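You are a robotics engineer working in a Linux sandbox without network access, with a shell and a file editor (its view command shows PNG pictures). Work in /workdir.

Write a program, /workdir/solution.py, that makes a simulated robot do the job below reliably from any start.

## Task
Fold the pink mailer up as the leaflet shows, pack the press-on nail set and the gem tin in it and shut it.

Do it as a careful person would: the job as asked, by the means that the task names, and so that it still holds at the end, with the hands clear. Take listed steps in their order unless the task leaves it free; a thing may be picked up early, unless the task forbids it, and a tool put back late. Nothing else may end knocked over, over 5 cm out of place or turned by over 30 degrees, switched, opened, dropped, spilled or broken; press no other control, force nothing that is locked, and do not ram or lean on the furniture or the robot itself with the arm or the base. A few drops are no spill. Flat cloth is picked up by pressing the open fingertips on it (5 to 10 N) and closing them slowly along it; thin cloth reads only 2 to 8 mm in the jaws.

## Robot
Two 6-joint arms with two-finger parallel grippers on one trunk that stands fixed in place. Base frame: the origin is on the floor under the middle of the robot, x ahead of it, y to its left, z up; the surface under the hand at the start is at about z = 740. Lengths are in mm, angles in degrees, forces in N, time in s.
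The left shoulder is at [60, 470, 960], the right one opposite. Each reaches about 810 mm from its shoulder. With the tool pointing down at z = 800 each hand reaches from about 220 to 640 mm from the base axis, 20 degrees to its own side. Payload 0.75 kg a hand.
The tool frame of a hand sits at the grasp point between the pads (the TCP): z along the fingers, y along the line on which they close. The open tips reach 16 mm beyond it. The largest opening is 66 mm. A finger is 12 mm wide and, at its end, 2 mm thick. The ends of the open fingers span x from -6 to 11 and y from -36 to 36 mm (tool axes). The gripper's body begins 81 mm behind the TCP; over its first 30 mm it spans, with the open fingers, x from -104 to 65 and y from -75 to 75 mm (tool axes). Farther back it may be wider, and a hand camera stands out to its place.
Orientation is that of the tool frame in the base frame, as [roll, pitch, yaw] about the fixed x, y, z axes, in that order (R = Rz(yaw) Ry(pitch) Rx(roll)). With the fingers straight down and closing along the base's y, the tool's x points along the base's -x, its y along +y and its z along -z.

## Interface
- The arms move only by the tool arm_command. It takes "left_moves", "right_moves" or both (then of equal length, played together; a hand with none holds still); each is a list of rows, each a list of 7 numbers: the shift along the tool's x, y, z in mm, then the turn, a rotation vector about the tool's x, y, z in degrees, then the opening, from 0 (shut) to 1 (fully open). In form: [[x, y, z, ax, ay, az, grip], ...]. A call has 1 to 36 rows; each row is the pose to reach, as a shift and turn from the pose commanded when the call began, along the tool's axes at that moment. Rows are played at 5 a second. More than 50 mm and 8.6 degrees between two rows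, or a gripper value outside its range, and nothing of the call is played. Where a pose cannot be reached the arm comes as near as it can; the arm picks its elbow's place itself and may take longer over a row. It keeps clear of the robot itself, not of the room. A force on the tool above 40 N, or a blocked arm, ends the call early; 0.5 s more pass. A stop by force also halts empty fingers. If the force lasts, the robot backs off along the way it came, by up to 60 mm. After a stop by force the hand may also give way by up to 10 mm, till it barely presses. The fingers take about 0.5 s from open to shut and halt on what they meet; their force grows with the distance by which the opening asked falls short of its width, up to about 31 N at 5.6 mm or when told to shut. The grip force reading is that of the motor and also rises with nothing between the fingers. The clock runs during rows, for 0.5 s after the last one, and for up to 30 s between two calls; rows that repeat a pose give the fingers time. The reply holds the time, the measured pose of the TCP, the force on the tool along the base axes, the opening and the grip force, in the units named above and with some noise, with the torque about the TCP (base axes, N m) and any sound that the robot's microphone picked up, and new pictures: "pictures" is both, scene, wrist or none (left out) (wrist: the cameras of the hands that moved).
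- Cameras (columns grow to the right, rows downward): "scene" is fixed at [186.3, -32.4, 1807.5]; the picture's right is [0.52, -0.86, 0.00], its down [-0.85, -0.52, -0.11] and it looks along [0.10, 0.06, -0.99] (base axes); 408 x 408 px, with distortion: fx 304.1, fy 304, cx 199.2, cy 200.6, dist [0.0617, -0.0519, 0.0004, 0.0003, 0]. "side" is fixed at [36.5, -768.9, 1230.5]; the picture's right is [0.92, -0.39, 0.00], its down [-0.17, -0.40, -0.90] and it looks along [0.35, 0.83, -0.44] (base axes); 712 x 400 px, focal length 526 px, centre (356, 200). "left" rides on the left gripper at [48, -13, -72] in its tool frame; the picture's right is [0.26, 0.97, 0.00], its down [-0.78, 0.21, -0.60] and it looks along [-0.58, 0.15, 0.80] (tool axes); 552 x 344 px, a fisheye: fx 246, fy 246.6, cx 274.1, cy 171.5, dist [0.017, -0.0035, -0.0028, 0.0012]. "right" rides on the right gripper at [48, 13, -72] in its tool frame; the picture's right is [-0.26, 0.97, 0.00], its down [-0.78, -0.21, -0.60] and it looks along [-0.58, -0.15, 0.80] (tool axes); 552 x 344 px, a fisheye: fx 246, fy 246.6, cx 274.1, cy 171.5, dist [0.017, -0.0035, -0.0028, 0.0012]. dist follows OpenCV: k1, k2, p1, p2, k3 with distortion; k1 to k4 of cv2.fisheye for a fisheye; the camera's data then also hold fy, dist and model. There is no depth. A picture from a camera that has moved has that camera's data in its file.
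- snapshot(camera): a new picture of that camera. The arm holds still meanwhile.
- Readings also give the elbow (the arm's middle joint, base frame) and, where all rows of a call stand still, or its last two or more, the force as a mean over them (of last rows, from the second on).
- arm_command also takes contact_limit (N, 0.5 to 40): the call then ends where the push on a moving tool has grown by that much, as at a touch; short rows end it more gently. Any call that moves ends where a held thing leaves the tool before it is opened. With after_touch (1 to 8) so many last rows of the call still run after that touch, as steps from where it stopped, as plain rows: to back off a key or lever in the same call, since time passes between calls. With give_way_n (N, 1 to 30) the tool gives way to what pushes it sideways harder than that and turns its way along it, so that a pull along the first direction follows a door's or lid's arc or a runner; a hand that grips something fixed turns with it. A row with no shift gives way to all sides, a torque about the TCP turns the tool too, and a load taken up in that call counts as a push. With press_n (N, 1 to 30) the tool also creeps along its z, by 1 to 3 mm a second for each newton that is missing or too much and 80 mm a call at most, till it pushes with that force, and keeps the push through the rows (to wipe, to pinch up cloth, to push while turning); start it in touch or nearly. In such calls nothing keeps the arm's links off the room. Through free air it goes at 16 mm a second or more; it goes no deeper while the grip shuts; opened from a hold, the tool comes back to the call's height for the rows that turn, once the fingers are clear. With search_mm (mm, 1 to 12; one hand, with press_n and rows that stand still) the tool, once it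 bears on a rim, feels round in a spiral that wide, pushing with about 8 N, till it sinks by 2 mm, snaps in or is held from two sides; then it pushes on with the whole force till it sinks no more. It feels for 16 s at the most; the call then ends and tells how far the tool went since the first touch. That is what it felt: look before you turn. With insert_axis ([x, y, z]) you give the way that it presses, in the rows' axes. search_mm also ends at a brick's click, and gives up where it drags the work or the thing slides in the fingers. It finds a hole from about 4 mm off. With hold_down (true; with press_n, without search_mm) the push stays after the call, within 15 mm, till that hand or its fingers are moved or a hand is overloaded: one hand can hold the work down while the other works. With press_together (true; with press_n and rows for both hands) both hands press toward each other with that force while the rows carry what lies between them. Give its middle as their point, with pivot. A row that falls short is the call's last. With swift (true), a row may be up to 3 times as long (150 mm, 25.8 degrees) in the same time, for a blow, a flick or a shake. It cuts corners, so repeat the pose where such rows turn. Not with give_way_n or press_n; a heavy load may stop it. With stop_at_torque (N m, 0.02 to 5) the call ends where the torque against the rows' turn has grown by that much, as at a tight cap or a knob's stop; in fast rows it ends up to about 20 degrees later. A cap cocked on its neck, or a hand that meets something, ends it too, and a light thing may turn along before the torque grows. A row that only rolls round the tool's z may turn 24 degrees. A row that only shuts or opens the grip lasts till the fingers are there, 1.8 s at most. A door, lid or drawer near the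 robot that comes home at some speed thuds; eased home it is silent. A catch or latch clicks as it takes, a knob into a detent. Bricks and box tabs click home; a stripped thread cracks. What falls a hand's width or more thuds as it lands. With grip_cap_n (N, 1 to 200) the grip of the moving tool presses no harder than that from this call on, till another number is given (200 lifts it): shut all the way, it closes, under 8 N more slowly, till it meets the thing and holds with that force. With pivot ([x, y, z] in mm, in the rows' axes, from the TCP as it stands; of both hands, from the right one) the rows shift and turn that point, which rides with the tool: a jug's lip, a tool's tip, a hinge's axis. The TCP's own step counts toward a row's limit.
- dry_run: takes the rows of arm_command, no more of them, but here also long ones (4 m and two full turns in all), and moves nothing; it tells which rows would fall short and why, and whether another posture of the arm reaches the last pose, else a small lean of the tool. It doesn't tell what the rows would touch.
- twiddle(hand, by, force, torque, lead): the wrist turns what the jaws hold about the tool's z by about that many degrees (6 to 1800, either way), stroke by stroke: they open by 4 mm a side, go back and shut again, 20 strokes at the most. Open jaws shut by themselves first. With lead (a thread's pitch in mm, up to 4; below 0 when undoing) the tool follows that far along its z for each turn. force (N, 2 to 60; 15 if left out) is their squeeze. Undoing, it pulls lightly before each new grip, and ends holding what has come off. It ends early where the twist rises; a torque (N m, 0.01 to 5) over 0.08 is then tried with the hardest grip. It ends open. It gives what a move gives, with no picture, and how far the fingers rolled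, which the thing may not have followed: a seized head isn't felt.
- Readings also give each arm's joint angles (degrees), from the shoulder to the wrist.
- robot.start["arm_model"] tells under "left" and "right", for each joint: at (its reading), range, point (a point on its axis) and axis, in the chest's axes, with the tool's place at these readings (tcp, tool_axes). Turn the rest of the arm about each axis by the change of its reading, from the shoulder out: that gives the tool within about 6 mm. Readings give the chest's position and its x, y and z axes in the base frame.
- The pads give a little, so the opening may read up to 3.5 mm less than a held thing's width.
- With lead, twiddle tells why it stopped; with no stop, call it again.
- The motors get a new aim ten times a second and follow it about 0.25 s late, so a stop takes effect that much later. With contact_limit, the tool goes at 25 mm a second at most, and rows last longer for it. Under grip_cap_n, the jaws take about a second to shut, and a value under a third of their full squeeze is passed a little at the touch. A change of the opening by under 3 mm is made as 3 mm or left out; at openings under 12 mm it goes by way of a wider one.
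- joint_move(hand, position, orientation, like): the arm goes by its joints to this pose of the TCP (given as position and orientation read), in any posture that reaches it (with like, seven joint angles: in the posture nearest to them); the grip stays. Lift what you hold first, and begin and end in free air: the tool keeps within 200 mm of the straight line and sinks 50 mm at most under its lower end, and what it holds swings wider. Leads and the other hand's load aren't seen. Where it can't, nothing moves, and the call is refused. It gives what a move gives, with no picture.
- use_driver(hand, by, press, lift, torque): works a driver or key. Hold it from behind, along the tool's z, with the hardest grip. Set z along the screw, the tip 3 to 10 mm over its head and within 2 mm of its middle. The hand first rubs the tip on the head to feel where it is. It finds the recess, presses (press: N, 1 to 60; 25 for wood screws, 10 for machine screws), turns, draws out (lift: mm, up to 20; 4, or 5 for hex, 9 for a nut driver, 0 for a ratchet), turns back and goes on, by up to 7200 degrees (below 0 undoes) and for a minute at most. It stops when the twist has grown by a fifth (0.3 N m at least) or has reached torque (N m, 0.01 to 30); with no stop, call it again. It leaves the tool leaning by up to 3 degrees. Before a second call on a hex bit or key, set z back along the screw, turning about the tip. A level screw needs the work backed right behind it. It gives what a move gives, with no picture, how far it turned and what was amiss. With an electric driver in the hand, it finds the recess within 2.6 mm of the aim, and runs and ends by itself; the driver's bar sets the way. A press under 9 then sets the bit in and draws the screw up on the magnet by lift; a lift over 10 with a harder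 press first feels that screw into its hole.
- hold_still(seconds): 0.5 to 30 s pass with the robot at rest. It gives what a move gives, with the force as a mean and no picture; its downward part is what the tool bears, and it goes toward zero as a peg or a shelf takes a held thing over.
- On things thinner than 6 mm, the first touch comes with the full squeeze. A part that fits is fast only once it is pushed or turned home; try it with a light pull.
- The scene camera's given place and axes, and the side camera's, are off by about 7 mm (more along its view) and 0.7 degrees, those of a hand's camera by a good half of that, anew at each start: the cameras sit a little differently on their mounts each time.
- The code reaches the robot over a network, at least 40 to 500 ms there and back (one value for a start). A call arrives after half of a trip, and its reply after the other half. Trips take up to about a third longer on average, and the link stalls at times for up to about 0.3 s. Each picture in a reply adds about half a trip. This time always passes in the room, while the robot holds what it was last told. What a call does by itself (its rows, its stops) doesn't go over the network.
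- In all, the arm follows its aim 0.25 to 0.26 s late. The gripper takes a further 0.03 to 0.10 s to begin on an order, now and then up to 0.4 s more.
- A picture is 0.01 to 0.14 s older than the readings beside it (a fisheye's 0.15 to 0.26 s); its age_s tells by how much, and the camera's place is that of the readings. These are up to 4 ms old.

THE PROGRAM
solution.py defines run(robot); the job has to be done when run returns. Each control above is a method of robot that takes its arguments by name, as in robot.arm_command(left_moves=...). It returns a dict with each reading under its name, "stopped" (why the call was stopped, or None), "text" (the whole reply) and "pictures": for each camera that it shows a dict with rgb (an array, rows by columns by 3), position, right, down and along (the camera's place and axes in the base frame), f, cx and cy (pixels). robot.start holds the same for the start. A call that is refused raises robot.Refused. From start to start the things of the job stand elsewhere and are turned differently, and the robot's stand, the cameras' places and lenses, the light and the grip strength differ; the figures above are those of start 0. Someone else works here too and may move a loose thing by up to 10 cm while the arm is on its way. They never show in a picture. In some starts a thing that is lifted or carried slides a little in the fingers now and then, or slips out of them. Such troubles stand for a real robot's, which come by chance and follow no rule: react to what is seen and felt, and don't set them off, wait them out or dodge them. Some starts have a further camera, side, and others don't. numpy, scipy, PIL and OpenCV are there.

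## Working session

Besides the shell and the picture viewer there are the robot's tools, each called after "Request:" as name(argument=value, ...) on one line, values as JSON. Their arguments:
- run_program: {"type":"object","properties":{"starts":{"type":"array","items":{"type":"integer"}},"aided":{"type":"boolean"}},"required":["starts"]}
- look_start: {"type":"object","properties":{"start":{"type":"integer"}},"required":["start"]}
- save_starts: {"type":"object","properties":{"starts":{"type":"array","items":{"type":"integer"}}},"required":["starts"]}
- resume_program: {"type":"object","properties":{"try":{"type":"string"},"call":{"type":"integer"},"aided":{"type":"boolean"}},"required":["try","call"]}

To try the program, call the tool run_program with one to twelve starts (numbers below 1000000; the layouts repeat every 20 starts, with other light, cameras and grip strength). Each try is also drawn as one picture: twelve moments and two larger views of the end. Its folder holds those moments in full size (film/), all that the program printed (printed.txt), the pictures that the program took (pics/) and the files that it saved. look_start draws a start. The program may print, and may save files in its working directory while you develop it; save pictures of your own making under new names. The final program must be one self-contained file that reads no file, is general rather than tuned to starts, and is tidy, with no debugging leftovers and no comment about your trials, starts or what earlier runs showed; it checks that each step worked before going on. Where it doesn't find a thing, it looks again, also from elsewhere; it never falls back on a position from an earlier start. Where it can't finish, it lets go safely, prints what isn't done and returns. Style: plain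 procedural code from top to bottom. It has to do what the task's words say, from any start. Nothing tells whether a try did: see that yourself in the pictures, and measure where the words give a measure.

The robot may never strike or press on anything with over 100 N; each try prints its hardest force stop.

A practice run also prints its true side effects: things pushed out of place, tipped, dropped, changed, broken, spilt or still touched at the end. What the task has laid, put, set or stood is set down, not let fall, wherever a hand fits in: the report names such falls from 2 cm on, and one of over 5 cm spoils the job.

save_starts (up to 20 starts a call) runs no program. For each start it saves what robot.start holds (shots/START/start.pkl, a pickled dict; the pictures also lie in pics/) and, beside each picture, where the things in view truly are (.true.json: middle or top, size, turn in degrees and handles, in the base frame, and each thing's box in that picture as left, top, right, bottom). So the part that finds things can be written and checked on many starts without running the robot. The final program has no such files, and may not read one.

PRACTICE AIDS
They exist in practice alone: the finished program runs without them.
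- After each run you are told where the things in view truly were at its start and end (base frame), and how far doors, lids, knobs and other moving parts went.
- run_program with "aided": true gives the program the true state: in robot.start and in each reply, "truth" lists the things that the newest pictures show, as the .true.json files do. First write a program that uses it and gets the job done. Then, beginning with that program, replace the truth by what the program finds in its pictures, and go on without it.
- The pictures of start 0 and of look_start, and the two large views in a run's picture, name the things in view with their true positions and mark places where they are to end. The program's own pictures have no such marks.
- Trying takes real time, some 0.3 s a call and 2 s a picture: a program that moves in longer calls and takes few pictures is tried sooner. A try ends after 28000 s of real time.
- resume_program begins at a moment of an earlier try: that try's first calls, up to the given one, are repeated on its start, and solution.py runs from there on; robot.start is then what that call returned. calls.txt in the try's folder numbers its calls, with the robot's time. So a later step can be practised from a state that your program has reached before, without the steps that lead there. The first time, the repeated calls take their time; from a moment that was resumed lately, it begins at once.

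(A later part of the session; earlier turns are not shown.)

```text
truly, at the end (base frame, mm): pink mailer middle [403.0, 4.0, 741.0], turned -85.0 degrees; press-on nail set middle [412.0, -35.0, 751.0], turned -175.0 degrees; pink mailer inside top [407.0, 4.0, 743.0], turned -85.0 degrees; gem tin middle [402.0, 38.0, 752.0], turned -141.0 degrees; purple towel middle [618.0, 514.0, 763.0], its own corners [[540.0, 578.0, 743.0], [612.0, 461.0, 742.0], [729.0, 457.0, 743.0], [584.0, 596.0, 751.0]], 25% lying open; pink mailer left wall top middle [396.0, 88.0, 800.0], turned to 94.2 degrees (shut 90.0, open 0.0); pink mailer right wall top middle [410.0, -81.0, 800.0], turned to 94.2 degrees (shut 90.0, open 0.0); pink mailer left outer wall middle [396.0, 92.0, 771.0], turned to 89.6 degrees (shut 90.0, open 0.0); pink mailer left back ear middle [424.0, 91.0, 769.0], turned to 89.9 degrees (shut 90.0, open 0.0); pink mailer left inner wall middle [396.0, 85.0, 771.0], turned to 85.1 degrees (shut 90.0, open 0.0); pink mailer right outer wall middle [410.0, -85.0, 771.0], turned to 89.6 degrees (shut 90.0, open 0.0); pink mailer left front ear middle [367.0, 86.0, 770.0], turned to 89.9 degrees (shut 90.0, open 0.0); pink mailer left lid wing middle [398.0, 80.0, 777.0], turned to 91.6 degrees (shut 90.0, open 0.0); pink mailer right front ear middle [381.0, -84.0, 770.0], turned to 90.0 degrees (shut 90.0, open 0.0); pink mailer right inner wall middle [410.0, -78.0, 771.0], turned to 85.1 degrees (shut 90.0, open 0.0); pink mailer right lid wing middle [411.0, -73.0, 777.0], turned to 90.8 degrees (shut 90.0, open 0.0)
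truly, parts that move: pink mailer left back ear turns from 90 (shut) to 0 (open) degrees: 0 at the start, -64.9 to 172 on the way, 89.9 at the end; pink mailer left inner wall turns from 90 (shut) to 0 (open) degrees: -0 at the start, -1.6 to 110.5 on the way, 85.1 at the end; pink mailer left wall top turns from 90 (shut) to 0 (open) degrees: -0 at the start, -0.1 to 98.9 on the way, 94.2 at the end; pink mailer left outer wall turns from 90 (shut) to 0 (open) degrees: -0 at the start, -0.1 to 90.7 on the way, 89.6 at the end; pink mailer left lid wing turns from 90 (shut) to 0 (open) degrees: 0 at the start, -0.7 to 155.2 on the way, 91.6 at the end; pink mailer right front ear turns from 90 (shut) to 0 (open) degrees: -0 at the start, -73.2 to 169.2 on the way, 90 at the end; pink mailer left front ear turns from 90 (shut) to 0 (open) degrees: -0 at the start, -73.2 to 172 on the way, 89.9 at the end; pink mailer back wall turns from 90 (shut) to 0 (open) degrees: -0 at the start, -0 to 158.3 on the way, 91.2 at the end
The mailer is folded, packed and shut.

start 1013: the program ran to its end; ended at 1442 s after 522 calls; force stops 0; side effects: none; picture: runs/115_start1013/film.png
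truly, at the start (base frame, mm): pink mailer middle [343.0, 93.0, 741.0], turned -115.0 degrees; press-on nail set middle [286.0, -244.0, 748.0], turned -100.0 degrees; pink mailer inside top [347.0, 92.0, 743.0], turned -115.0 degrees; gem tin middle [284.0, 370.0, 748.0], turned -77.0 degrees; pink mailer left front ear middle [317.0, 225.0, 741.0], turned to -0.0 degrees (shut 90.0, open 0.0); pink mailer left inner wall middle [421.0, 259.0, 741.0], turned to -0.0 degrees (shut 90.0, open 0.0); pink mailer left wall top middle [408.0, 230.0, 741.0], turned to -0.0 degrees (shut 90.0, open 0.0); pink mailer left outer wall middle [394.0, 200.0, 741.0], turned to -0.0 degrees (shut 90.0, open 0.0); pink mailer right wall top middle [279.0, -43.0, 741.0], turned to -0.0 degrees (shut 90.0, open 0.0); pink mailer right outer wall middle [293.0, -13.0, 741.0], turned to -0.0 degrees (shut 90.0, open 0.0); pink mailer right inner wall middle [265.0, -72.0, 741.0], turned to -0.0 degrees (shut 90.0, open 0.0); pink mailer right front ear middle [225.0, 30.0, 741.0], turned to -0.0 degrees (shut 90.0, open 0.0); pink mailer right back ear middle [369.0, -38.0, 741.0], turned to 0.0 degrees (shut 90.0, open 0.0); pink mailer front wall middle [270.0, 128.0, 741.0], turned to 0.0 degrees (shut 90.0, open 0.0); pink mailer left back ear middle [461.0, 157.0, 741.0], turned to 0.0 degrees (shut 90.0, open 0.0); pink mailer back wall middle [417.0, 59.0, 741.0], turned to -0.0 degrees (shut 90.0, open 0.0)
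truly, at the end (base frame, mm): pink mailer middle [397.0, -2.0, 741.0], turned -86.0 degrees; press-on nail set middle [405.0, -35.0, 751.0], turned 3.0 degrees; pink mailer inside top [401.0, -2.0, 743.0], turned -86.0 degrees; gem tin middle [397.0, 35.0, 751.0], turned -132.0 degrees; purple towel middle [568.0, 564.0, 763.0], its own corners [[490.0, 628.0, 743.0], [562.0, 511.0, 742.0], [679.0, 507.0, 743.0], [534.0, 646.0, 751.0]], 25% lying open; pink mailer left wall top middle [391.0, 82.0, 800.0], turned to 94.1 degrees (shut 90.0, open 0.0); pink mailer right wall top middle [403.0, -87.0, 800.0], turned to 93.9 degrees (shut 90.0, open 0.0); pink mailer left outer wall middle [391.0, 86.0, 771.0], turned to 89.6 degrees (shut 90.0, open 0.0); pink mailer right outer wall middle [403.0, -91.0, 771.0], turned to 89.6 degrees (shut 90.0, open 0.0); pink mailer left back ear middle [419.0, 84.0, 769.0], turned to 89.9 degrees (shut 90.0, open 0.0); pink mailer left inner wall middle [391.0, 79.0, 771.0], turned to 85.2 degrees (shut 90.0, open 0.0); pink mailer right inner wall middle [403.0, -84.0, 771.0], turned to 85.4 degrees (shut 90.0, open 0.0); pink mailer left front ear middle [362.0, 80.0, 770.0], turned to 89.9 degrees (shut 90.0, open 0.0); pink mailer left lid wing middle [393.0, 74.0, 777.0], turned to 90.8 degrees (shut 90.0, open 0.0); pink mailer right back ear middle [432.0, -85.0, 769.0], turned to 89.5 degrees (shut 90.0, open 0.0); pink mailer right lid wing middle [404.0, -79.0, 777.0], turned to 90.7 degrees (shut 90.0, open 0.0)
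truly, parts that move: pink mailer left front ear turns from 90 (shut) to 0 (open) degrees: -0 at the start, -69.9 to 172 on the way, 89.9 at the end; pink mailer left inner wall turns from 90 (shut) to 0 (open) degrees: -0 at the start, -1.6 to 110.6 on the way, 85.2 at the end; pink mailer left wall top turns from 90 (shut) to 0 (open) degrees: -0 at the start, -0.1 to 98.2 on the way, 94.1 at the end; pink mailer left outer wall turns from 90 (shut) to 0 (open) degrees: -0 at the start, -0.1 to 90.7 on the way, 89.6 at the end; pink mailer right wall top turns from 90 (shut) to 0 (open) degrees: -0 at the start, -0.2 to 98.8 on the way, 93.9 at the end; pink mailer right outer wall turns from 90 (shut) to 0 (open) degrees: -0 at the start, -0.1 to 90.7 on the way, 89.6 at the end; pink mailer right inner wall turns from 90 (shut) to 0 (open) degrees: -0 at the start, -0.1 to 110.3 on the way, 85.4 at the end; pink mailer right front ear turns from 90 (shut) to 0 (open) degrees: -0 at the start, -69.9 to 169.6 on the way, 89.4 at the end
The mailer is folded, packed and shut.

start 1014: the program ran to its end; ended at 1320 s after 515 calls; force stops 0; side effects: none; picture: runs/115_start1014/film.png
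truly, at the start (base frame, mm): pink mailer middle [386.0, 74.0, 741.0], turned -113.0 degrees; press-on nail set middle [327.0, -246.0, 748.0], turned -45.0 degrees; pink mailer inside top [390.0, 73.0, 743.0], turned -113.0 degrees; gem tin middle [391.0, 351.0, 748.0], turned -118.0 degrees; pink mailer right inner wall middle [316.0, -95.0, 741.0], turned to -0.0 degrees (shut 90.0, open 0.0); pink mailer right wall top middle [328.0, -65.0, 741.0], turned to -0.0 degrees (shut 90.0, open 0.0); pink mailer right outer wall middle [341.0, -35.0, 741.0], turned to -0.0 degrees (shut 90.0, open 0.0); pink mailer right front ear middle [271.0, 5.0, 741.0], turned to -0.0 degrees (shut 90.0, open 0.0); pink mailer left inner wall middle [456.0, 243.0, 741.0], turned to -0.0 degrees (shut 90.0, open 0.0); pink mailer left wall top middle [444.0, 213.0, 741.0], turned to -0.0 degrees (shut 90.0, open 0.0); pink mailer right back ear middle [418.0, -56.0, 741.0], turned to 0.0 degrees (shut 90.0, open 0.0); pink mailer left outer wall middle [431.0, 183.0, 741.0], turned to -0.0 degrees (shut 90.0, open 0.0); pink mailer left front ear middle [354.0, 204.0, 741.0], turned to -0.0 degrees (shut 90.0, open 0.0); pink mailer front wall middle [311.0, 105.0, 741.0], turned to 0.0 degrees (shut 90.0, open 0.0); pink mailer right lid wing middle [497.0, -78.0, 741.0], turned to 0.0 degrees (shut 90.0, open 0.0); pink mailer back wall middle [461.0, 43.0, 741.0], turned to -0.0 degrees (shut 90.0, open 0.0)
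truly, at the end (base frame, mm): pink mailer middle [401.0, 3.0, 741.0], turned -89.0 degrees; press-on nail set middle [407.0, -32.0, 751.0], turned 1.0 degrees; pink mailer inside top [405.0, 3.0, 743.0], turned -89.0 degrees; gem tin middle [400.0, 38.0, 752.0], turned -162.0 degrees; pink mailer left wall top middle [399.0, 88.0, 800.0], turned to 94.0 degrees (shut 90.0, open 0.0); pink mailer right wall top middle [403.0, -83.0, 800.0], turned to 94.4 degrees (shut 90.0, open 0.0); pink mailer left outer wall middle [399.0, 91.0, 771.0], turned to 89.6 degrees (shut 90.0, open 0.0); pink mailer right outer wall middle [403.0, -86.0, 771.0], turned to 89.6 degrees (shut 90.0, open 0.0); pink mailer left back ear middle [428.0, 88.0, 769.0], turned to 89.5 degrees (shut 90.0, open 0.0); pink mailer right front ear middle [374.0, -83.0, 770.0], turned to 90.0 degrees (shut 90.0, open 0.0); pink mailer left front ear middle [370.0, 87.0, 770.0], turned to 89.5 degrees (shut 90.0, open 0.0); pink mailer left inner wall middle [399.0, 84.0, 771.0], turned to 85.2 degrees (shut 90.0, open 0.0); purple towel middle [668.0, 564.0, 763.0], its own corners [[590.0, 628.0, 743.0], [662.0, 511.0, 742.0], [779.0, 507.0, 743.0], [634.0, 646.0, 751.0]], 25% lying open; pink mailer right back ear middle [431.0, -82.0, 769.0], turned to 90.0 degrees (shut 90.0, open 0.0); pink mailer right inner wall middle [403.0, -79.0, 771.0], turned to 84.9 degrees (shut 90.0, open 0.0); pink mailer left lid wing middle [401.0, 79.0, 777.0], turned to 90.4 degrees (shut 90.0, open 0.0)
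truly, parts that move: pink mailer right inner wall turns from 90 (shut) to 0 (open) degrees: -0 at the start, -0 to 109.3 on the way, 84.9 at the end; pink mailer right wall top turns from 90 (shut) to 0 (open) degrees: -0 at the start, -0.1 to 98.9 on the way, 94.4 at the end; pink mailer right outer wall turns from 90 (shut) to 0 (open) degrees: -0 at the start, -0.1 to 90.7 on the way, 89.6 at the end; pink mailer right front ear turns from 90 (shut) to 0 (open) degrees: -0 at the start, -69.2 to 167.6 on the way, 90 at the end; pink mailer left inner wall turns from 90 (shut) to 0 (open) degrees: -0 at the start, -0.2 to 109.4 on the way, 85.2 at the end; pink mailer left wall top turns from 90 (shut) to 0 (open) degrees: -0 at the start, -0.1 to 98.4 on the way, 94 at the end; pink mailer right back ear turns from 90 (shut) to 0 (open) degrees: 0 at the start, -64.9 to 172 on the way, 90 at the end; pink mailer left outer wall turns from 90 (shut) to 0 (open) degrees: -0 at the start, -0.1 to 90.7 on the way, 89.6 at the end
The mailer is folded, packed and shut.

start 1016: the program ran to its end; ended at 1322 s after 511 calls; force stops 0; side effects: none; picture: runs/115_start1016/film.png
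truly, at the start (base frame, mm): pink mailer middle [375.0, 3.0, 741.0], turned -62.0 degrees; press-on nail set middle [317.0, -299.0, 748.0], turned -7.0 degrees; pink mailer inside top [379.0, 4.0, 743.0], turned -62.0 degrees; gem tin middle [308.0, 362.0, 748.0], turned -86.0 degrees; pink mailer left outer wall middle [320.0, 107.0, 741.0], turned to -0.0 degrees (shut 90.0, open 0.0); pink mailer left wall top middle [305.0, 136.0, 741.0], turned to -0.0 degrees (shut 90.0, open 0.0); pink mailer left inner wall middle [290.0, 165.0, 741.0], turned to -0.0 degrees (shut 90.0, open 0.0); pink mailer left back ear middle [396.0, 135.0, 741.0], turned to 0.0 degrees (shut 90.0, open 0.0); pink mailer left front ear middle [255.0, 61.0, 741.0], turned to -0.0 degrees (shut 90.0, open 0.0); pink mailer left lid wing middle [472.0, 164.0, 741.0], turned to 0.0 degrees (shut 90.0, open 0.0); pink mailer back wall middle [447.0, 40.0, 741.0], turned to -0.0 degrees (shut 90.0, open 0.0); pink mailer front wall middle [304.0, -35.0, 741.0], turned to 0.0 degrees (shut 90.0, open 0.0); pink mailer right front ear middle [354.0, -130.0, 741.0], turned to -0.0 degrees (shut 90.0, open 0.0); pink mailer lid middle [517.0, 77.0, 741.0], turned to -0.0 degrees (shut 90.0, open 0.0); pink mailer right outer wall middle [430.0, -102.0, 741.0], turned to -0.0 degrees (shut 90.0, open 0.0); pink mailer right wall top middle [445.0, -131.0, 741.0], turned to -0.0 degrees (shut 90.0, open 0.0)
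truly, at the end (base frame, mm): pink mailer middle [404.0, 0.0, 741.0], turned -87.0 degrees; press-on nail set middle [411.0, -33.0, 751.0], turned -177.0 degrees; pink mailer inside top [408.0, 0.0, 743.0], turned -87.0 degrees; gem tin middle [405.0, 36.0, 752.0], turned -143.0 degrees; purple towel middle [618.0, 564.0, 763.0], its own corners [[540.0, 628.0, 743.0], [612.0, 511.0, 742.0], [729.0, 507.0, 743.0], [584.0, 646.0, 751.0]], 25% lying open; pink mailer right wall top middle [409.0, -85.0, 800.0], turned to 94.2 degrees (shut 90.0, open 0.0); pink mailer left wall top middle [399.0, 85.0, 800.0], turned to 94.1 degrees (shut 90.0, open 0.0); pink mailer right outer wall middle [409.0, -89.0, 771.0], turned to 89.6 degrees (shut 90.0, open 0.0); pink mailer left outer wall middle [399.0, 88.0, 771.0], turned to 89.6 degrees (shut 90.0, open 0.0); pink mailer right front ear middle [380.0, -87.0, 770.0], turned to 89.9 degrees (shut 90.0, open 0.0); pink mailer left back ear middle [427.0, 86.0, 769.0], turned to 89.9 degrees (shut 90.0, open 0.0); pink mailer right inner wall middle [409.0, -82.0, 771.0], turned to 85.1 degrees (shut 90.0, open 0.0); pink mailer left inner wall middle [399.0, 81.0, 771.0], turned to 85.2 degrees (shut 90.0, open 0.0); pink mailer left front ear middle [370.0, 83.0, 770.0], turned to 89.9 degrees (shut 90.0, open 0.0); pink mailer right back ear middle [438.0, -83.0, 769.0], turned to 89.9 degrees (shut 90.0, open 0.0); pink mailer right lid wing middle [410.0, -76.0, 777.0], turned to 91.7 degrees (shut 90.0, open 0.0)
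truly, parts that move: pink mailer left outer wall turns from 90 (shut) to 0 (open) degrees: -0 at the start, -0.1 to 90.7 on the way, 89.6 at the end; pink mailer left wall top turns from 90 (shut) to 0 (open) degrees: -0 at the start, -0 to 98.7 on the way, 94.1 at the end; pink mailer left inner wall turns from 90 (shut) to 0 (open) degrees: -0 at the start, -0 to 110.4 on the way, 85.2 at the end; pink mailer left back ear turns from 90 (shut) to 0 (open) degrees: 0 at the start, -61.4 to 172 on the way, 89.9 at the end; pink mailer left front ear turns from 90 (shut) to 0 (open) degrees: -0 at the start, -69.9 to 172 on the way, 89.9 at the end; pink mailer left lid wing turns from 90 (shut) to 0 (open) degrees: 0 at the start, 0 to 155.7 on the way, 91.6 at the end; pink mailer back wall turns from 90 (shut) to 0 (open) degrees: -0 at the start, -0 to 157.3 on the way, 91.2 at the end; pink mailer front wall turns from 90 (shut) to 0 (open) degrees: 0 at the start, 0 to 160.1 on the way, 89.3 at the end
The mailer is folded, packed and shut.

start 1017: the program ran to its end; ended at 1413 s after 542 calls; force stops 0; side effects: none; picture: runs/115_start1017/film.png
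truly, at the start (base frame, mm): pink mailer middle [406.0, 109.0, 741.0], turned -75.0 degrees; press-on nail set middle [319.0, -176.0, 748.0], turned 45.0 degrees; pink mailer inside top [410.0, 110.0, 743.0], turned -75.0 degrees; gem tin middle [337.0, 379.0, 748.0], turned -102.0 degrees; pink mailer right front ear middle [356.0, -15.0, 741.0], turned to -0.0 degrees (shut 90.0, open 0.0); pink mailer left inner wall middle [360.0, 286.0, 741.0], turned to -0.0 degrees (shut 90.0, open 0.0); pink mailer left back ear middle [456.0, 233.0, 741.0], turned to 0.0 degrees (shut 90.0, open 0.0); pink mailer left wall top middle [368.0, 255.0, 741.0], turned to -0.0 degrees (shut 90.0, open 0.0); pink mailer right wall top middle [444.0, -37.0, 741.0], turned to -0.0 degrees (shut 90.0, open 0.0); pink mailer right inner wall middle [452.0, -68.0, 741.0], turned to -0.0 degrees (shut 90.0, open 0.0); pink mailer right outer wall middle [436.0, -5.0, 741.0], turned to -0.0 degrees (shut 90.0, open 0.0); pink mailer left lid wing middle [536.0, 245.0, 741.0], turned to 0.0 degrees (shut 90.0, open 0.0); pink mailer left outer wall middle [376.0, 223.0, 741.0], turned to -0.0 degrees (shut 90.0, open 0.0); pink mailer front wall middle [328.0, 89.0, 741.0], turned to 0.0 degrees (shut 90.0, open 0.0); pink mailer right back ear middle [510.0, 25.0, 741.0], turned to 0.0 degrees (shut 90.0, open 0.0); pink mailer left front ear middle [302.0, 193.0, 741.0], turned to -0.0 degrees (shut 90.0, open 0.0)
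truly, at the end (base frame, mm): pink mailer middle [391.0, -7.0, 741.0], turned -88.0 degrees; press-on nail set middle [395.0, -36.0, 751.0], turned 178.0 degrees; pink mailer inside top [395.0, -7.0, 743.0], turned -88.0 degrees; gem tin middle [392.0, 32.0, 752.0], turned -161.0 degrees; pink mailer right wall top middle [393.0, -92.0, 800.0], turned to 94.2 degrees (shut 90.0, open 0.0); pink mailer left wall top middle [388.0, 78.0, 800.0], turned to 94.1 degrees (shut 90.0, open 0.0); pink mailer right outer wall middle [393.0, -95.0, 771.0], turned to 89.6 degrees (shut 90.0, open 0.0); pink mailer right front ear middle [364.0, -93.0, 770.0], turned to 89.4 degrees (shut 90.0, open 0.0); pink mailer right back ear middle [421.0, -91.0, 769.0], turned to 89.5 degrees (shut 90.0, open 0.0); pink mailer right inner wall middle [393.0, -88.0, 771.0], turned to 85.1 degrees (shut 90.0, open 0.0); pink mailer right lid wing middle [394.0, -83.0, 777.0], turned to 91.1 degrees (shut 90.0, open 0.0); pink mailer left outer wall middle [388.0, 82.0, 771.0], turned to 89.6 degrees (shut 90.0, open 0.0); purple towel middle [618.0, 614.0, 763.0], its own corners [[540.0, 678.0, 743.0], [612.0, 561.0, 742.0], [729.0, 557.0, 743.0], [584.0, 696.0, 751.0]], 25% lying open; pink mailer left back ear middle [417.0, 79.0, 769.0], turned to 89.9 degrees (shut 90.0, open 0.0); pink mailer left inner wall middle [388.0, 74.0, 771.0], turned to 85.2 degrees (shut 90.0, open 0.0); pink mailer left front ear middle [359.0, 77.0, 770.0], turned to 89.9 degrees (shut 90.0, open 0.0)
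truly, parts that move: pink mailer right front ear turns from 90 (shut) to 0 (open) degrees: -0 at the start, -74.7 to 161.7 on the way, 89.4 at the end; pink mailer left inner wall turns from 90 (shut) to 0 (open) degrees: -0 at the start, -0.4 to 107.8 on the way, 85.2 at the end; pink mailer left back ear turns from 90 (shut) to 0 (open) degrees: 0 at the start, -62.1 to 172 on the way, 89.9 at the end; pink mailer left wall top turns from 90 (shut) to 0 (open) degrees: -0 at the start, -0.5 to 98.8 on the way, 94.1 at the end; pink mailer right wall top turns from 90 (shut) to 0 (open) degrees: -0 at the start, -0.1 to 99 on the way, 94.2 at the end; pink mailer right inner wall turns from 90 (shut) to 0 (open) degrees: -0 at the start, -0 to 109.5 on the way, 85.1 at the end; pink mailer right outer wall turns from 90 (shut) to 0 (open) degrees: -0 at the start, -0.1 to 90.5 on the way, 89.6 at the end; pink mailer left lid wing turns from 90 (shut) to 0 (open) degrees: 0 at the start, -1.3 to 154.1 on the way, 90.6 at the end
The mailer is folded, packed and shut.

start 1018: the program ran to its end; ended at 1294 s after 503 calls; force stops 0; side effects: none; picture: runs/115_start1018/film.png
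truly, at the start (base frame, mm): pink mailer middle [347.0, 48.0, 741.0], turned -82.0 degrees; press-on nail set middle [299.0, -318.0, 748.0], turned -120.0 degrees; pink mailer inside top [351.0, 49.0, 743.0], turned -82.0 degrees; gem tin middle [313.0, 308.0, 748.0], turned -62.0 degrees; pink mailer left back ear middle [410.0, 166.0, 741.0], turned to 0.0 degrees (shut 90.0, open 0.0); pink mailer left outer wall middle [330.0, 165.0, 741.0], turned to -0.0 degrees (shut 90.0, open 0.0); pink mailer left wall top middle [325.0, 197.0, 741.0], turned to -0.0 degrees (shut 90.0, open 0.0); pink mailer left inner wall middle [321.0, 229.0, 741.0], turned to -0.0 degrees (shut 90.0, open 0.0); pink mailer left lid wing middle [492.0, 169.0, 741.0], turned to 0.0 degrees (shut 90.0, open 0.0); pink mailer back wall middle [427.0, 60.0, 741.0], turned to -0.0 degrees (shut 90.0, open 0.0); pink mailer left front ear middle [253.0, 143.0, 741.0], turned to -0.0 degrees (shut 90.0, open 0.0); pink mailer lid middle [506.0, 71.0, 741.0], turned to -0.0 degrees (shut 90.0, open 0.0); pink mailer right wall top middle [369.0, -101.0, 741.0], turned to -0.0 degrees (shut 90.0, open 0.0); pink mailer right inner wall middle [373.0, -133.0, 741.0], turned to -0.0 degrees (shut 90.0, open 0.0); pink mailer right outer wall middle [364.0, -69.0, 741.0], turned to -0.0 degrees (shut 90.0, open 0.0); pink mailer right front ear middle [284.0, -70.0, 741.0], turned to -0.0 degrees (shut 90.0, open 0.0)
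truly, at the end (base frame, mm): pink mailer middle [387.0, 0.0, 741.0], turned -90.0 degrees; press-on nail set middle [393.0, -33.0, 751.0], turned 0.0 degrees; pink mailer inside top [391.0, 0.0, 743.0], turned -90.0 degrees; gem tin middle [391.0, 37.0, 752.0], turned -108.0 degrees; purple towel middle [618.0, 514.0, 763.0], its own corners [[540.0, 578.0, 743.0], [612.0, 461.0, 742.0], [729.0, 457.0, 743.0], [584.0, 596.0, 751.0]], 25% lying open; pink mailer left wall top middle [387.0, 85.0, 800.0], turned to 94.2 degrees (shut 90.0, open 0.0); pink mailer right wall top middle [388.0, -85.0, 800.0], turned to 94.2 degrees (shut 90.0, open 0.0); pink mailer left outer wall middle [387.0, 89.0, 771.0], turned to 89.6 degrees (shut 90.0, open 0.0); pink mailer right outer wall middle [388.0, -88.0, 771.0], turned to 89.6 degrees (shut 90.0, open 0.0); pink mailer left back ear middle [415.0, 85.0, 769.0], turned to 90.0 degrees (shut 90.0, open 0.0); pink mailer left front ear middle [357.0, 85.0, 770.0], turned to 90.0 degrees (shut 90.0, open 0.0); pink mailer left inner wall middle [387.0, 82.0, 771.0], turned to 85.1 degrees (shut 90.0, open 0.0); pink mailer left lid wing middle [388.0, 77.0, 777.0], turned to 90.4 degrees (shut 90.0, open 0.0); pink mailer right back ear middle [417.0, -84.0, 769.0], turned to 89.8 degrees (shut 90.0, open 0.0); pink mailer right front ear middle [359.0, -85.0, 770.0], turned to 89.9 degrees (shut 90.0, open 0.0); pink mailer right inner wall middle [388.0, -81.0, 771.0], turned to 85.1 degrees (shut 90.0, open 0.0)
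truly, parts that move: pink mailer left back ear turns from 90 (shut) to 0 (open) degrees: 0 at the start, -64.4 to 172 on the way, 90 at the end; pink mailer left outer wall turns from 90 (shut) to 0 (open) degrees: -0 at the start, -0.1 to 90.7 on the way, 89.6 at the end; pink mailer left wall top turns from 90 (shut) to 0 (open) degrees: -0 at the start, -0 to 98.8 on the way, 94.2 at the end; pink mailer left inner wall turns from 90 (shut) to 0 (open) degrees: -0 at the start, -0.8 to 110.3 on the way, 85.1 at the end; pink mailer left lid wing turns from 90 (shut) to 0 (open) degrees: 0 at the start, 0 to 153.9 on the way, 90.4 at the end; pink mailer back wall turns from 90 (shut) to 0 (open) degrees: -0 at the start, -0 to 158.2 on the way, 91.2 at the end; pink mailer left front ear turns from 90 (shut) to 0 (open) degrees: -0 at the start, -66.5 to 172 on the way, 90 at the end; pink mailer lid turns from 90 (shut) to 0 (open) degrees: -0 at the start, -11.5 to 91.5 on the way, 91.5 at the end
The mailer is folded, packed and shut.

start 1001: the program ran to its end; ended at 1470 s after 518 calls; force stops 0; side effects: none; picture: runs/115_start1001/film.png
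truly, at the start (base frame, mm): pink mailer middle [404.0, 8.0, 741.0], turned -59.0 degrees; press-on nail set middle [358.0, -247.0, 748.0], turned -73.0 degrees; pink mailer inside top [407.0, 11.0, 743.0], turned -59.0 degrees; gem tin middle [382.0, 370.0, 748.0], turned -69.0 degrees; pink mailer left inner wall middle [310.0, 166.0, 741.0], turned to -0.0 degrees (shut 90.0, open 0.0); pink mailer left back ear middle [417.0, 141.0, 741.0], turned to 0.0 degrees (shut 90.0, open 0.0); pink mailer right front ear middle [390.0, -125.0, 741.0], turned to -0.0 degrees (shut 90.0, open 0.0); pink mailer left wall top middle [327.0, 138.0, 741.0], turned to -0.0 degrees (shut 90.0, open 0.0); pink mailer left lid wing middle [492.0, 175.0, 741.0], turned to 0.0 degrees (shut 90.0, open 0.0); pink mailer front wall middle [334.0, -33.0, 741.0], turned to 0.0 degrees (shut 90.0, open 0.0); pink mailer left outer wall middle [343.0, 110.0, 741.0], turned to -0.0 degrees (shut 90.0, open 0.0); pink mailer right outer wall middle [464.0, -93.0, 741.0], turned to -0.0 degrees (shut 90.0, open 0.0); pink mailer right wall top middle [481.0, -121.0, 741.0], turned to -0.0 degrees (shut 90.0, open 0.0); pink mailer right inner wall middle [497.0, -149.0, 741.0], turned to -0.0 degrees (shut 90.0, open 0.0); pink mailer left front ear middle [280.0, 60.0, 741.0], turned to -0.0 degrees (shut 90.0, open 0.0); pink mailer back wall middle [473.0, 50.0, 741.0], turned to -0.0 degrees (shut 90.0, open 0.0)
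truly, at the end (base frame, mm): pink mailer middle [408.0, 8.0, 741.0], turned -85.0 degrees; press-on nail set middle [415.0, -24.0, 751.0], turned 4.0 degrees; pink mailer inside top [412.0, 9.0, 743.0], turned -85.0 degrees; gem tin middle [409.0, 46.0, 752.0], turned -110.0 degrees; pink mailer left wall top middle [401.0, 93.0, 800.0], turned to 94.2 degrees (shut 90.0, open 0.0); pink mailer left outer wall middle [401.0, 97.0, 771.0], turned to 89.6 degrees (shut 90.0, open 0.0); pink mailer left back ear middle [430.0, 95.0, 769.0], turned to 89.9 degrees (shut 90.0, open 0.0); pink mailer right wall top middle [415.0, -77.0, 800.0], turned to 94.2 degrees (shut 90.0, open 0.0); pink mailer left inner wall middle [402.0, 89.0, 771.0], turned to 85.1 degrees (shut 90.0, open 0.0); pink mailer left front ear middle [372.0, 91.0, 770.0], turned to 90.0 degrees (shut 90.0, open 0.0); pink mailer left lid wing middle [403.0, 85.0, 777.0], turned to 90.0 degrees (shut 90.0, open 0.0); pink mailer right outer wall middle [415.0, -80.0, 771.0], turned to 89.6 degrees (shut 90.0, open 0.0); pink mailer right front ear middle [386.0, -79.0, 770.0], turned to 90.0 degrees (shut 90.0, open 0.0); purple towel middle [668.0, 564.0, 763.0], its own corners [[590.0, 628.0, 743.0], [662.0, 511.0, 742.0], [779.0, 507.0, 743.0], [634.0, 646.0, 751.0]], 25% lying open; pink mailer right inner wall middle [415.0, -73.0, 771.0], turned to 85.1 degrees (shut 90.0, open 0.0); pink mailer right lid wing middle [416.0, -68.0, 777.0], turned to 90.9 degrees (shut 90.0, open 0.0)
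truly, parts that move: pink mailer left inner wall turns from 90 (shut) to 0 (open) degrees: -0 at the start, -1.6 to 99.7 on the way, 85.1 at the end; pink mailer left back ear turns from 90 (shut) to 0 (open) degrees: 0 at the start, -66.2 to 172 on the way, 89.9 at the end; pink mailer right front ear turns from 90 (shut) to 0 (open) degrees: -0 at the start, -71.2 to 167 on the way, 90 at the end; pink mailer left wall top turns from 90 (shut) to 0 (open) degrees: -0 at the start, -0.1 to 98.8 on the way, 94.2 at the end; pink mailer left lid wing turns from 90 (shut) to 0 (open) degrees: 0 at the start, 0 to 152.7 on the way, 90 at the end; pink mailer front wall turns from 90 (shut) to 0 (open) degrees: 0 at the start, 0 to 160.6 on the way, 89.3 at the end; pink mailer left outer wall turns from 90 (shut) to 0 (open) degrees: -0 at the start, -0.1 to 90.7 on the way, 89.6 at the end; pink mailer right outer wall turns from 90 (shut) to 0 (open) degrees: -0 at the start, -0.1 to 90.6 on the way, 89.6 at the end
The mailer is folded, packed and shut.

start 1002: the program ran to its end; ended at 1311 s after 506 calls; force stops 0; side effects: none; picture: runs/115_start1002/film.png
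truly, at the start (base frame, mm): pink mailer middle [307.0, -19.0, 741.0], turned -78.0 degrees; press-on nail set middle [297.0, -291.0, 748.0], turned 38.0 degrees; pink mailer inside top [311.0, -18.0, 743.0], turned -78.0 degrees; gem tin middle [262.0, 343.0, 748.0], turned -75.0 degrees; pink mailer left wall top middle [276.0, 129.0, 741.0], turned to -0.0 degrees (shut 90.0, open 0.0); pink mailer left back ear middle [363.0, 102.0, 741.0], turned to 0.0 degrees (shut 90.0, open 0.0); pink mailer left outer wall middle [283.0, 97.0, 741.0], turned to -0.0 degrees (shut 90.0, open 0.0); pink mailer left inner wall middle [270.0, 160.0, 741.0], turned to -0.0 degrees (shut 90.0, open 0.0); pink mailer left lid wing middle [444.0, 110.0, 741.0], turned to 0.0 degrees (shut 90.0, open 0.0); pink mailer left front ear middle [207.0, 70.0, 741.0], turned to -0.0 degrees (shut 90.0, open 0.0); pink mailer back wall middle [386.0, -2.0, 741.0], turned to -0.0 degrees (shut 90.0, open 0.0); pink mailer right wall top middle [337.0, -167.0, 741.0], turned to -0.0 degrees (shut 90.0, open 0.0); pink mailer right outer wall middle [331.0, -134.0, 741.0], turned to -0.0 degrees (shut 90.0, open 0.0); pink mailer right inner wall middle [344.0, -198.0, 741.0], turned to -0.0 degrees (shut 90.0, open 0.0); pink mailer lid middle [464.0, 13.0, 741.0], turned to -0.0 degrees (shut 90.0, open 0.0); pink mailer right front ear middle [250.0, -140.0, 741.0], turned to -0.0 degrees (shut 90.0, open 0.0)
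truly, at the end (base frame, mm): pink mailer middle [381.0, 4.0, 741.0], turned -88.0 degrees; press-on nail set middle [383.0, -35.0, 751.0], turned -180.0 degrees; pink mailer inside top [385.0, 4.0, 743.0], turned -88.0 degrees; gem tin middle [378.0, 38.0, 752.0], turned -148.0 degrees; purple towel middle [568.0, 564.0, 763.0], its own corners [[490.0, 628.0, 743.0], [562.0, 511.0, 742.0], [679.0, 507.0, 743.0], [534.0, 646.0, 751.0]], 25% lying open; pink mailer left wall top middle [378.0, 89.0, 800.0], turned to 94.1 degrees (shut 90.0, open 0.0); pink mailer right wall top middle [384.0, -81.0, 800.0], turned to 93.9 degrees (shut 90.0, open 0.0); pink mailer left outer wall middle [378.0, 93.0, 771.0], turned to 89.6 degrees (shut 90.0, open 0.0); pink mailer left back ear middle [406.0, 90.0, 769.0], turned to 89.7 degrees (shut 90.0, open 0.0); pink mailer left inner wall middle [378.0, 86.0, 771.0], turned to 85.2 degrees (shut 90.0, open 0.0); pink mailer left front ear middle [348.0, 88.0, 770.0], turned to 89.7 degrees (shut 90.0, open 0.0); pink mailer left lid wing middle [379.0, 81.0, 777.0], turned to 91.1 degrees (shut 90.0, open 0.0); pink mailer right outer wall middle [384.0, -84.0, 771.0], turned to 89.6 degrees (shut 90.0, open 0.0); pink mailer right front ear middle [354.0, -82.0, 770.0], turned to 89.6 degrees (shut 90.0, open 0.0); pink mailer right back ear middle [412.0, -80.0, 769.0], turned to 89.5 degrees (shut 90.0, open 0.0); pink mailer right inner wall middle [383.0, -77.0, 771.0], turned to 85.4 degrees (shut 90.0, open 0.0)
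truly, parts that move: pink mailer left wall top turns from 90 (shut) to 0 (open) degrees: -0 at the start, -0 to 98.9 on the way, 94.1 at the end; pink mailer left back ear turns from 90 (shut) to 0 (open) degrees: 0 at the start, -64.3 to 172 on the way, 89.7 at the end; pink mailer left outer wall turns from 90 (shut) to 0 (open) degrees: -0 at the start, -0 to 90.7 on the way, 89.6 at the end; pink mailer left inner wall turns from 90 (shut) to 0 (open) degrees: -0 at the start, -0 to 102.8 on the way, 85.2 at the end; pink mailer left lid wing turns from 90 (shut) to 0 (open) degrees: 0 at the start, 0 to 156.2 on the way, 91.1 at the end; pink mailer left front ear turns from 90 (shut) to 0 (open) degrees: -0 at the start, -70.1 to 172 on the way, 89.7 at the end; pink mailer back wall turns from 90 (shut) to 0 (open) degrees: -0 at the start, -0 to 158.1 on the way, 91.2 at the end; pink mailer right wall top turns from 90 (shut) to 0 (open) degrees: -0 at the start, -0 to 98.9 on the way, 93.9 at the end
The mailer is folded, packed and shut.

start 1006: the program ran to its end; ended at 1498 s after 525 calls; force stops 0; side effects: none; picture: runs/115_start1006/film.png
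truly, at the start (base frame, mm): pink mailer middle [394.0, 128.0, 741.0], turned -45.0 degrees; press-on nail set middle [300.0, -284.0, 748.0], turned -5.0 degrees; pink mailer inside top [397.0, 131.0, 743.0], turned -45.0 degrees; gem tin middle [281.0, 371.0, 748.0], turned -124.0 degrees; pink mailer left back ear middle [373.0, 260.0, 741.0], turned to 0.0 degrees (shut 90.0, open 0.0); pink mailer left lid wing middle [436.0, 312.0, 741.0], turned to 0.0 degrees (shut 90.0, open 0.0); pink mailer left inner wall middle [264.0, 256.0, 741.0], turned to -0.0 degrees (shut 90.0, open 0.0); pink mailer left wall top middle [286.0, 234.0, 741.0], turned to -0.0 degrees (shut 90.0, open 0.0); pink mailer left outer wall middle [310.0, 211.0, 741.0], turned to -0.0 degrees (shut 90.0, open 0.0); pink mailer back wall middle [451.0, 186.0, 741.0], turned to -0.0 degrees (shut 90.0, open 0.0); pink mailer lid middle [506.0, 243.0, 741.0], turned to -0.0 degrees (shut 90.0, open 0.0); pink mailer left front ear middle [262.0, 147.0, 741.0], turned to -0.0 degrees (shut 90.0, open 0.0); pink mailer tuck flap middle [560.0, 296.0, 741.0], turned to -0.0 degrees (shut 90.0, open 0.0); pink mailer front wall middle [337.0, 71.0, 741.0], turned to 0.0 degrees (shut 90.0, open 0.0); pink mailer right front ear middle [415.0, -4.0, 741.0], turned to -0.0 degrees (shut 90.0, open 0.0); pink mailer right lid wing middle [577.0, 174.0, 741.0], turned to 0.0 degrees (shut 90.0, open 0.0)
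truly, at the end (base frame, mm): pink mailer middle [401.0, 5.0, 741.0], turned -84.0 degrees; press-on nail set middle [410.0, -28.0, 751.0], turned -175.0 degrees; pink mailer inside top [405.0, 5.0, 743.0], turned -84.0 degrees; gem tin middle [400.0, 42.0, 752.0], turned 166.0 degrees; purple towel middle [618.0, 564.0, 763.0], its own corners [[540.0, 628.0, 743.0], [612.0, 511.0, 742.0], [729.0, 507.0, 743.0], [584.0, 646.0, 751.0]], 25% lying open; pink mailer left wall top middle [393.0, 90.0, 800.0], turned to 94.0 degrees (shut 90.0, open 0.0); pink mailer left outer wall middle [393.0, 93.0, 771.0], turned to 89.6 degrees (shut 90.0, open 0.0); pink mailer right wall top middle [409.0, -80.0, 800.0], turned to 94.3 degrees (shut 90.0, open 0.0); pink mailer left back ear middle [421.0, 92.0, 769.0], turned to 89.8 degrees (shut 90.0, open 0.0); pink mailer left inner wall middle [393.0, 86.0, 771.0], turned to 85.3 degrees (shut 90.0, open 0.0); pink mailer left lid wing middle [395.0, 81.0, 777.0], turned to 91.4 degrees (shut 90.0, open 0.0); pink mailer left front ear middle [364.0, 87.0, 770.0], turned to 89.8 degrees (shut 90.0, open 0.0); pink mailer right outer wall middle [410.0, -83.0, 771.0], turned to 89.6 degrees (shut 90.0, open 0.0); pink mailer right front ear middle [380.0, -82.0, 770.0], turned to 89.8 degrees (shut 90.0, open 0.0); pink mailer right inner wall middle [409.0, -76.0, 771.0], turned to 85.0 degrees (shut 90.0, open 0.0); pink mailer right lid wing middle [410.0, -71.0, 777.0], turned to 91.8 degrees (shut 90.0, open 0.0)
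truly, parts that move: pink mailer left back ear turns from 90 (shut) to 0 (open) degrees: 0 at the start, -66 to 172 on the way, 89.8 at the end; pink mailer left lid wing turns from 90 (shut) to 0 (open) degrees: 0 at the start, -0.7 to 154.9 on the way, 91.4 at the end; pink mailer left inner wall turns from 90 (shut) to 0 (open) degrees: -0 at the start, -0.9 to 110.1 on the way, 85.3 at the end; pink mailer left wall top turns from 90 (shut) to 0 (open) degrees: -0 at the start, -0.1 to 98.2 on the way, 94 at the end; pink mailer left outer wall turns from 90 (shut) to 0 (open) degrees: -0 at the start, -0.1 to 90.6 on the way, 89.6 at the end; pink mailer back wall turns from 90 (shut) to 0 (open) degrees: -0 at the start, -0 to 158.6 on the way, 91.2 at the end; pink mailer lid turns from 90 (shut) to 0 (open) degrees: -0 at the start, -13.3 to 91.5 on the way, 91.5 at the end; pink mailer left front ear turns from 90 (shut) to 0 (open) degrees: -0 at the start, -76.9 to 172 on the way, 89.8 at the end
The mailer is folded, packed and shut.

start 1012: the program ran to its end; ended at 1395 s after 544 calls; force stops 0; side effects: none; picture: runs/115_start1012/film.png
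truly, at the start (base frame, mm): pink mailer middle [371.0, 172.0, 741.0], turned -110.0 degrees; press-on nail set middle [337.0, -208.0, 748.0], turned 53.0 degrees; pink mailer inside top [375.0, 171.0, 743.0], turned -110.0 degrees; gem tin middle [346.0, 419.0, 748.0], turned -129.0 degrees; pink mailer right inner wall middle [310.0, 0.0, 741.0], turned to -0.0 degrees (shut 90.0, open 0.0); pink mailer right wall top middle [320.0, 30.0, 741.0], turned to -0.0 degrees (shut 90.0, open 0.0); pink mailer right outer wall middle [331.0, 61.0, 741.0], turned to -0.0 degrees (shut 90.0, open 0.0); pink mailer right back ear middle [410.0, 44.0, 741.0], turned to 0.0 degrees (shut 90.0, open 0.0); pink mailer right lid wing middle [489.0, 25.0, 741.0], turned to 0.0 degrees (shut 90.0, open 0.0); pink mailer right front ear middle [260.0, 98.0, 741.0], turned to -0.0 degrees (shut 90.0, open 0.0); pink mailer back wall middle [448.0, 144.0, 741.0], turned to -0.0 degrees (shut 90.0, open 0.0); pink mailer left front ear middle [333.0, 300.0, 741.0], turned to -0.0 degrees (shut 90.0, open 0.0); pink mailer lid middle [522.0, 117.0, 741.0], turned to -0.0 degrees (shut 90.0, open 0.0); pink mailer front wall middle [296.0, 199.0, 741.0], turned to 0.0 degrees (shut 90.0, open 0.0); pink mailer left wall top middle [423.0, 314.0, 741.0], turned to -0.0 degrees (shut 90.0, open 0.0); pink mailer left outer wall middle [411.0, 283.0, 741.0], turned to -0.0 degrees (shut 90.0, open 0.0)
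truly, at the end (base frame, mm): pink mailer middle [396.0, 0.0, 741.0], turned -90.0 degrees; press-on nail set middle [401.0, -32.0, 751.0], turned 180.0 degrees; gem tin middle [395.0, 36.0, 752.0], turned 171.0 degrees; pink mailer right wall top middle [395.0, -85.0, 800.0], turned to 94.1 degrees (shut 90.0, open 0.0); pink mailer left wall top middle [396.0, 85.0, 800.0], turned to 94.3 degrees (shut 90.0, open 0.0); pink mailer right outer wall middle [395.0, -88.0, 771.0], turned to 89.6 degrees (shut 90.0, open 0.0); pink mailer left outer wall middle [396.0, 89.0, 771.0], turned to 89.6 degrees (shut 90.0, open 0.0); pink mailer right front ear middle [366.0, -85.0, 770.0], turned to 89.8 degrees (shut 90.0, open 0.0); pink mailer right inner wall middle [395.0, -81.0, 771.0], turned to 85.1 degrees (shut 90.0, open 0.0); pink mailer left front ear middle [367.0, 85.0, 770.0], turned to 90.0 degrees (shut 90.0, open 0.0); pink mailer left back ear middle [424.0, 85.0, 769.0], turned to 90.0 degrees (shut 90.0, open 0.0); pink mailer left inner wall middle [396.0, 82.0, 771.0], turned to 85.0 degrees (shut 90.0, open 0.0); pink mailer right lid wing middle [397.0, -75.0, 777.0], turned to 93.9 degrees (shut 90.0, open 0.0); pink mailer left lid wing middle [397.0, 76.0, 777.0], turned to 91.7 degrees (shut 90.0, open 0.0); purple towel middle [668.0, 614.0, 763.0], its own corners [[590.0, 678.0, 743.0], [662.0, 561.0, 742.0], [779.0, 557.0, 743.0], [634.0, 696.0, 751.0]], 25% lying open; pink mailer lid middle [396.0, 0.0, 798.0], turned to 91.5 degrees (shut 90.0, open 0.0)
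truly, parts that move: pink mailer right inner wall turns from 90 (shut) to 0 (open) degrees: -0 at the start, -0 to 107.8 on the way, 85.1 at the end; pink mailer right wall top turns from 90 (shut) to 0 (open) degrees: -0 at the start, -0.1 to 98.8 on the way, 94.1 at the end; pink mailer right outer wall turns from 90 (shut) to 0 (open) degrees: -0 at the start, -0 to 90.6 on the way, 89.6 at the end; pink mailer right back ear turns from 90 (shut) to 0 (open) degrees: 0 at the start, -68.8 to 172 on the way, 89.7 at the end; pink mailer right lid wing turns from 90 (shut) to 0 (open) degrees: 0 at the start, -1.2 to 157.9 on the way, 93.9 at the end; pink mailer right front ear turns from 90 (shut) to 0 (open) degrees: -0 at the start, -73.4 to 166.7 on the way, 89.8 at the end; pink mailer back wall turns from 90 (shut) to 0 (open) degrees: -0 at the start, -0 to 159.5 on the way, 91.2 at the end; pink mailer left front ear turns from 90 (shut) to 0 (open) degrees: -0 at the start, -73.4 to 172 on the way, 90 at the end
The mailer is folded, packed and shut.
```

```bash
cd /workdir && cmp solution.py final_116.py && echo "solution.py is the tested file"; ls runs/115_start1009; ls runs/115_start1009/film; ls runs/115_start1009/pics | tail -8; head -3 runs/115_start1009/calls.txt | cut -c1-200; tail -3 runs/115_start1009/calls.txt | cut -c1-200; grep -il "stop\|left the tool\|thud" runs/115_*/calls.txt runs/115_*/printed.txt
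```

```text
solution.py is the tested file
calls.txt
film
film.png
pics
printed.txt
solution.py
00_0s.png
01_118s.png
02_287s.png
03_535s.png
04_752s.png
05_870s.png
06_989s.png
07_1078s.png
08_1175s.png
09_1274s.png
10_1317s.png
11_1381s.png
552_right.json
552_right.png
564_scene.json
564_scene.png
565_left.json
565_left.png
566_right.json
566_right.png
1 5.0 s arm_command
2 5.1 s snapshot
3 8.0 s arm_command
529 1377.5 s snapshot
530 1377.7 s snapshot
531 1381.3 s arm_command
```

View /workdir/runs/115_start1009/film.png

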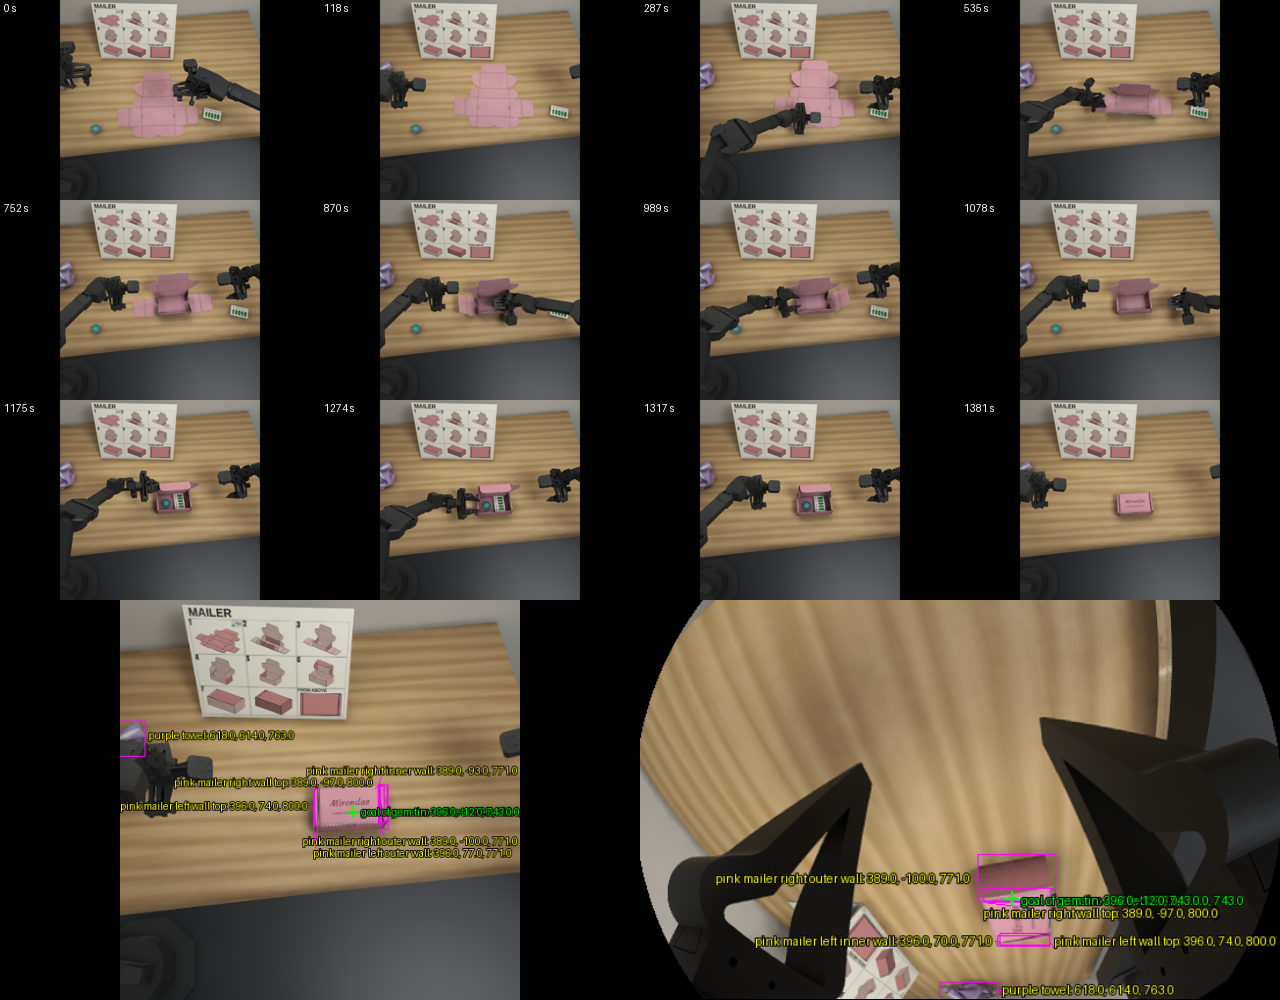

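```bash
cd /workdir && cmp solution.py final_116.py && echo same && wc -l solution.py && ls runs | tail -30 && ls runs/115_start1009 runs/115_start1009/film && ls runs/115_start1009/pics | tail -12
```

```text
same
1524 solution.py
109_start42
109_start56
111_start32
112_start211
112_start37
113_start200
113_start201
113_start202
113_start203
113_start204
113_start205
113_start206
113_start207
113_start208
113_start212
113_start215
113_start219
114_start200
115_start1001
115_start1002
115_start1006
115_start1009
115_start1010
115_start1011
115_start1012
115_start1013
115_start1014
115_start1016
115_start1017
115_start1018
runs/115_start1009:
calls.txt
film
film.png
pics
printed.txt
solution.py

runs/115_start1009/film:
00_0s.png
01_118s.png
02_287s.png
03_535s.png
04_752s.png
05_870s.png
06_989s.png
07_1078s.png
08_1175s.png
09_1274s.png
10_1317s.png
11_1381s.png
550_scene.json
550_scene.png
551_left.json
551_left.png
552_right.json
552_right.png
564_scene.json
564_scene.png
565_left.json
565_left.png
566_right.json
566_right.png
```

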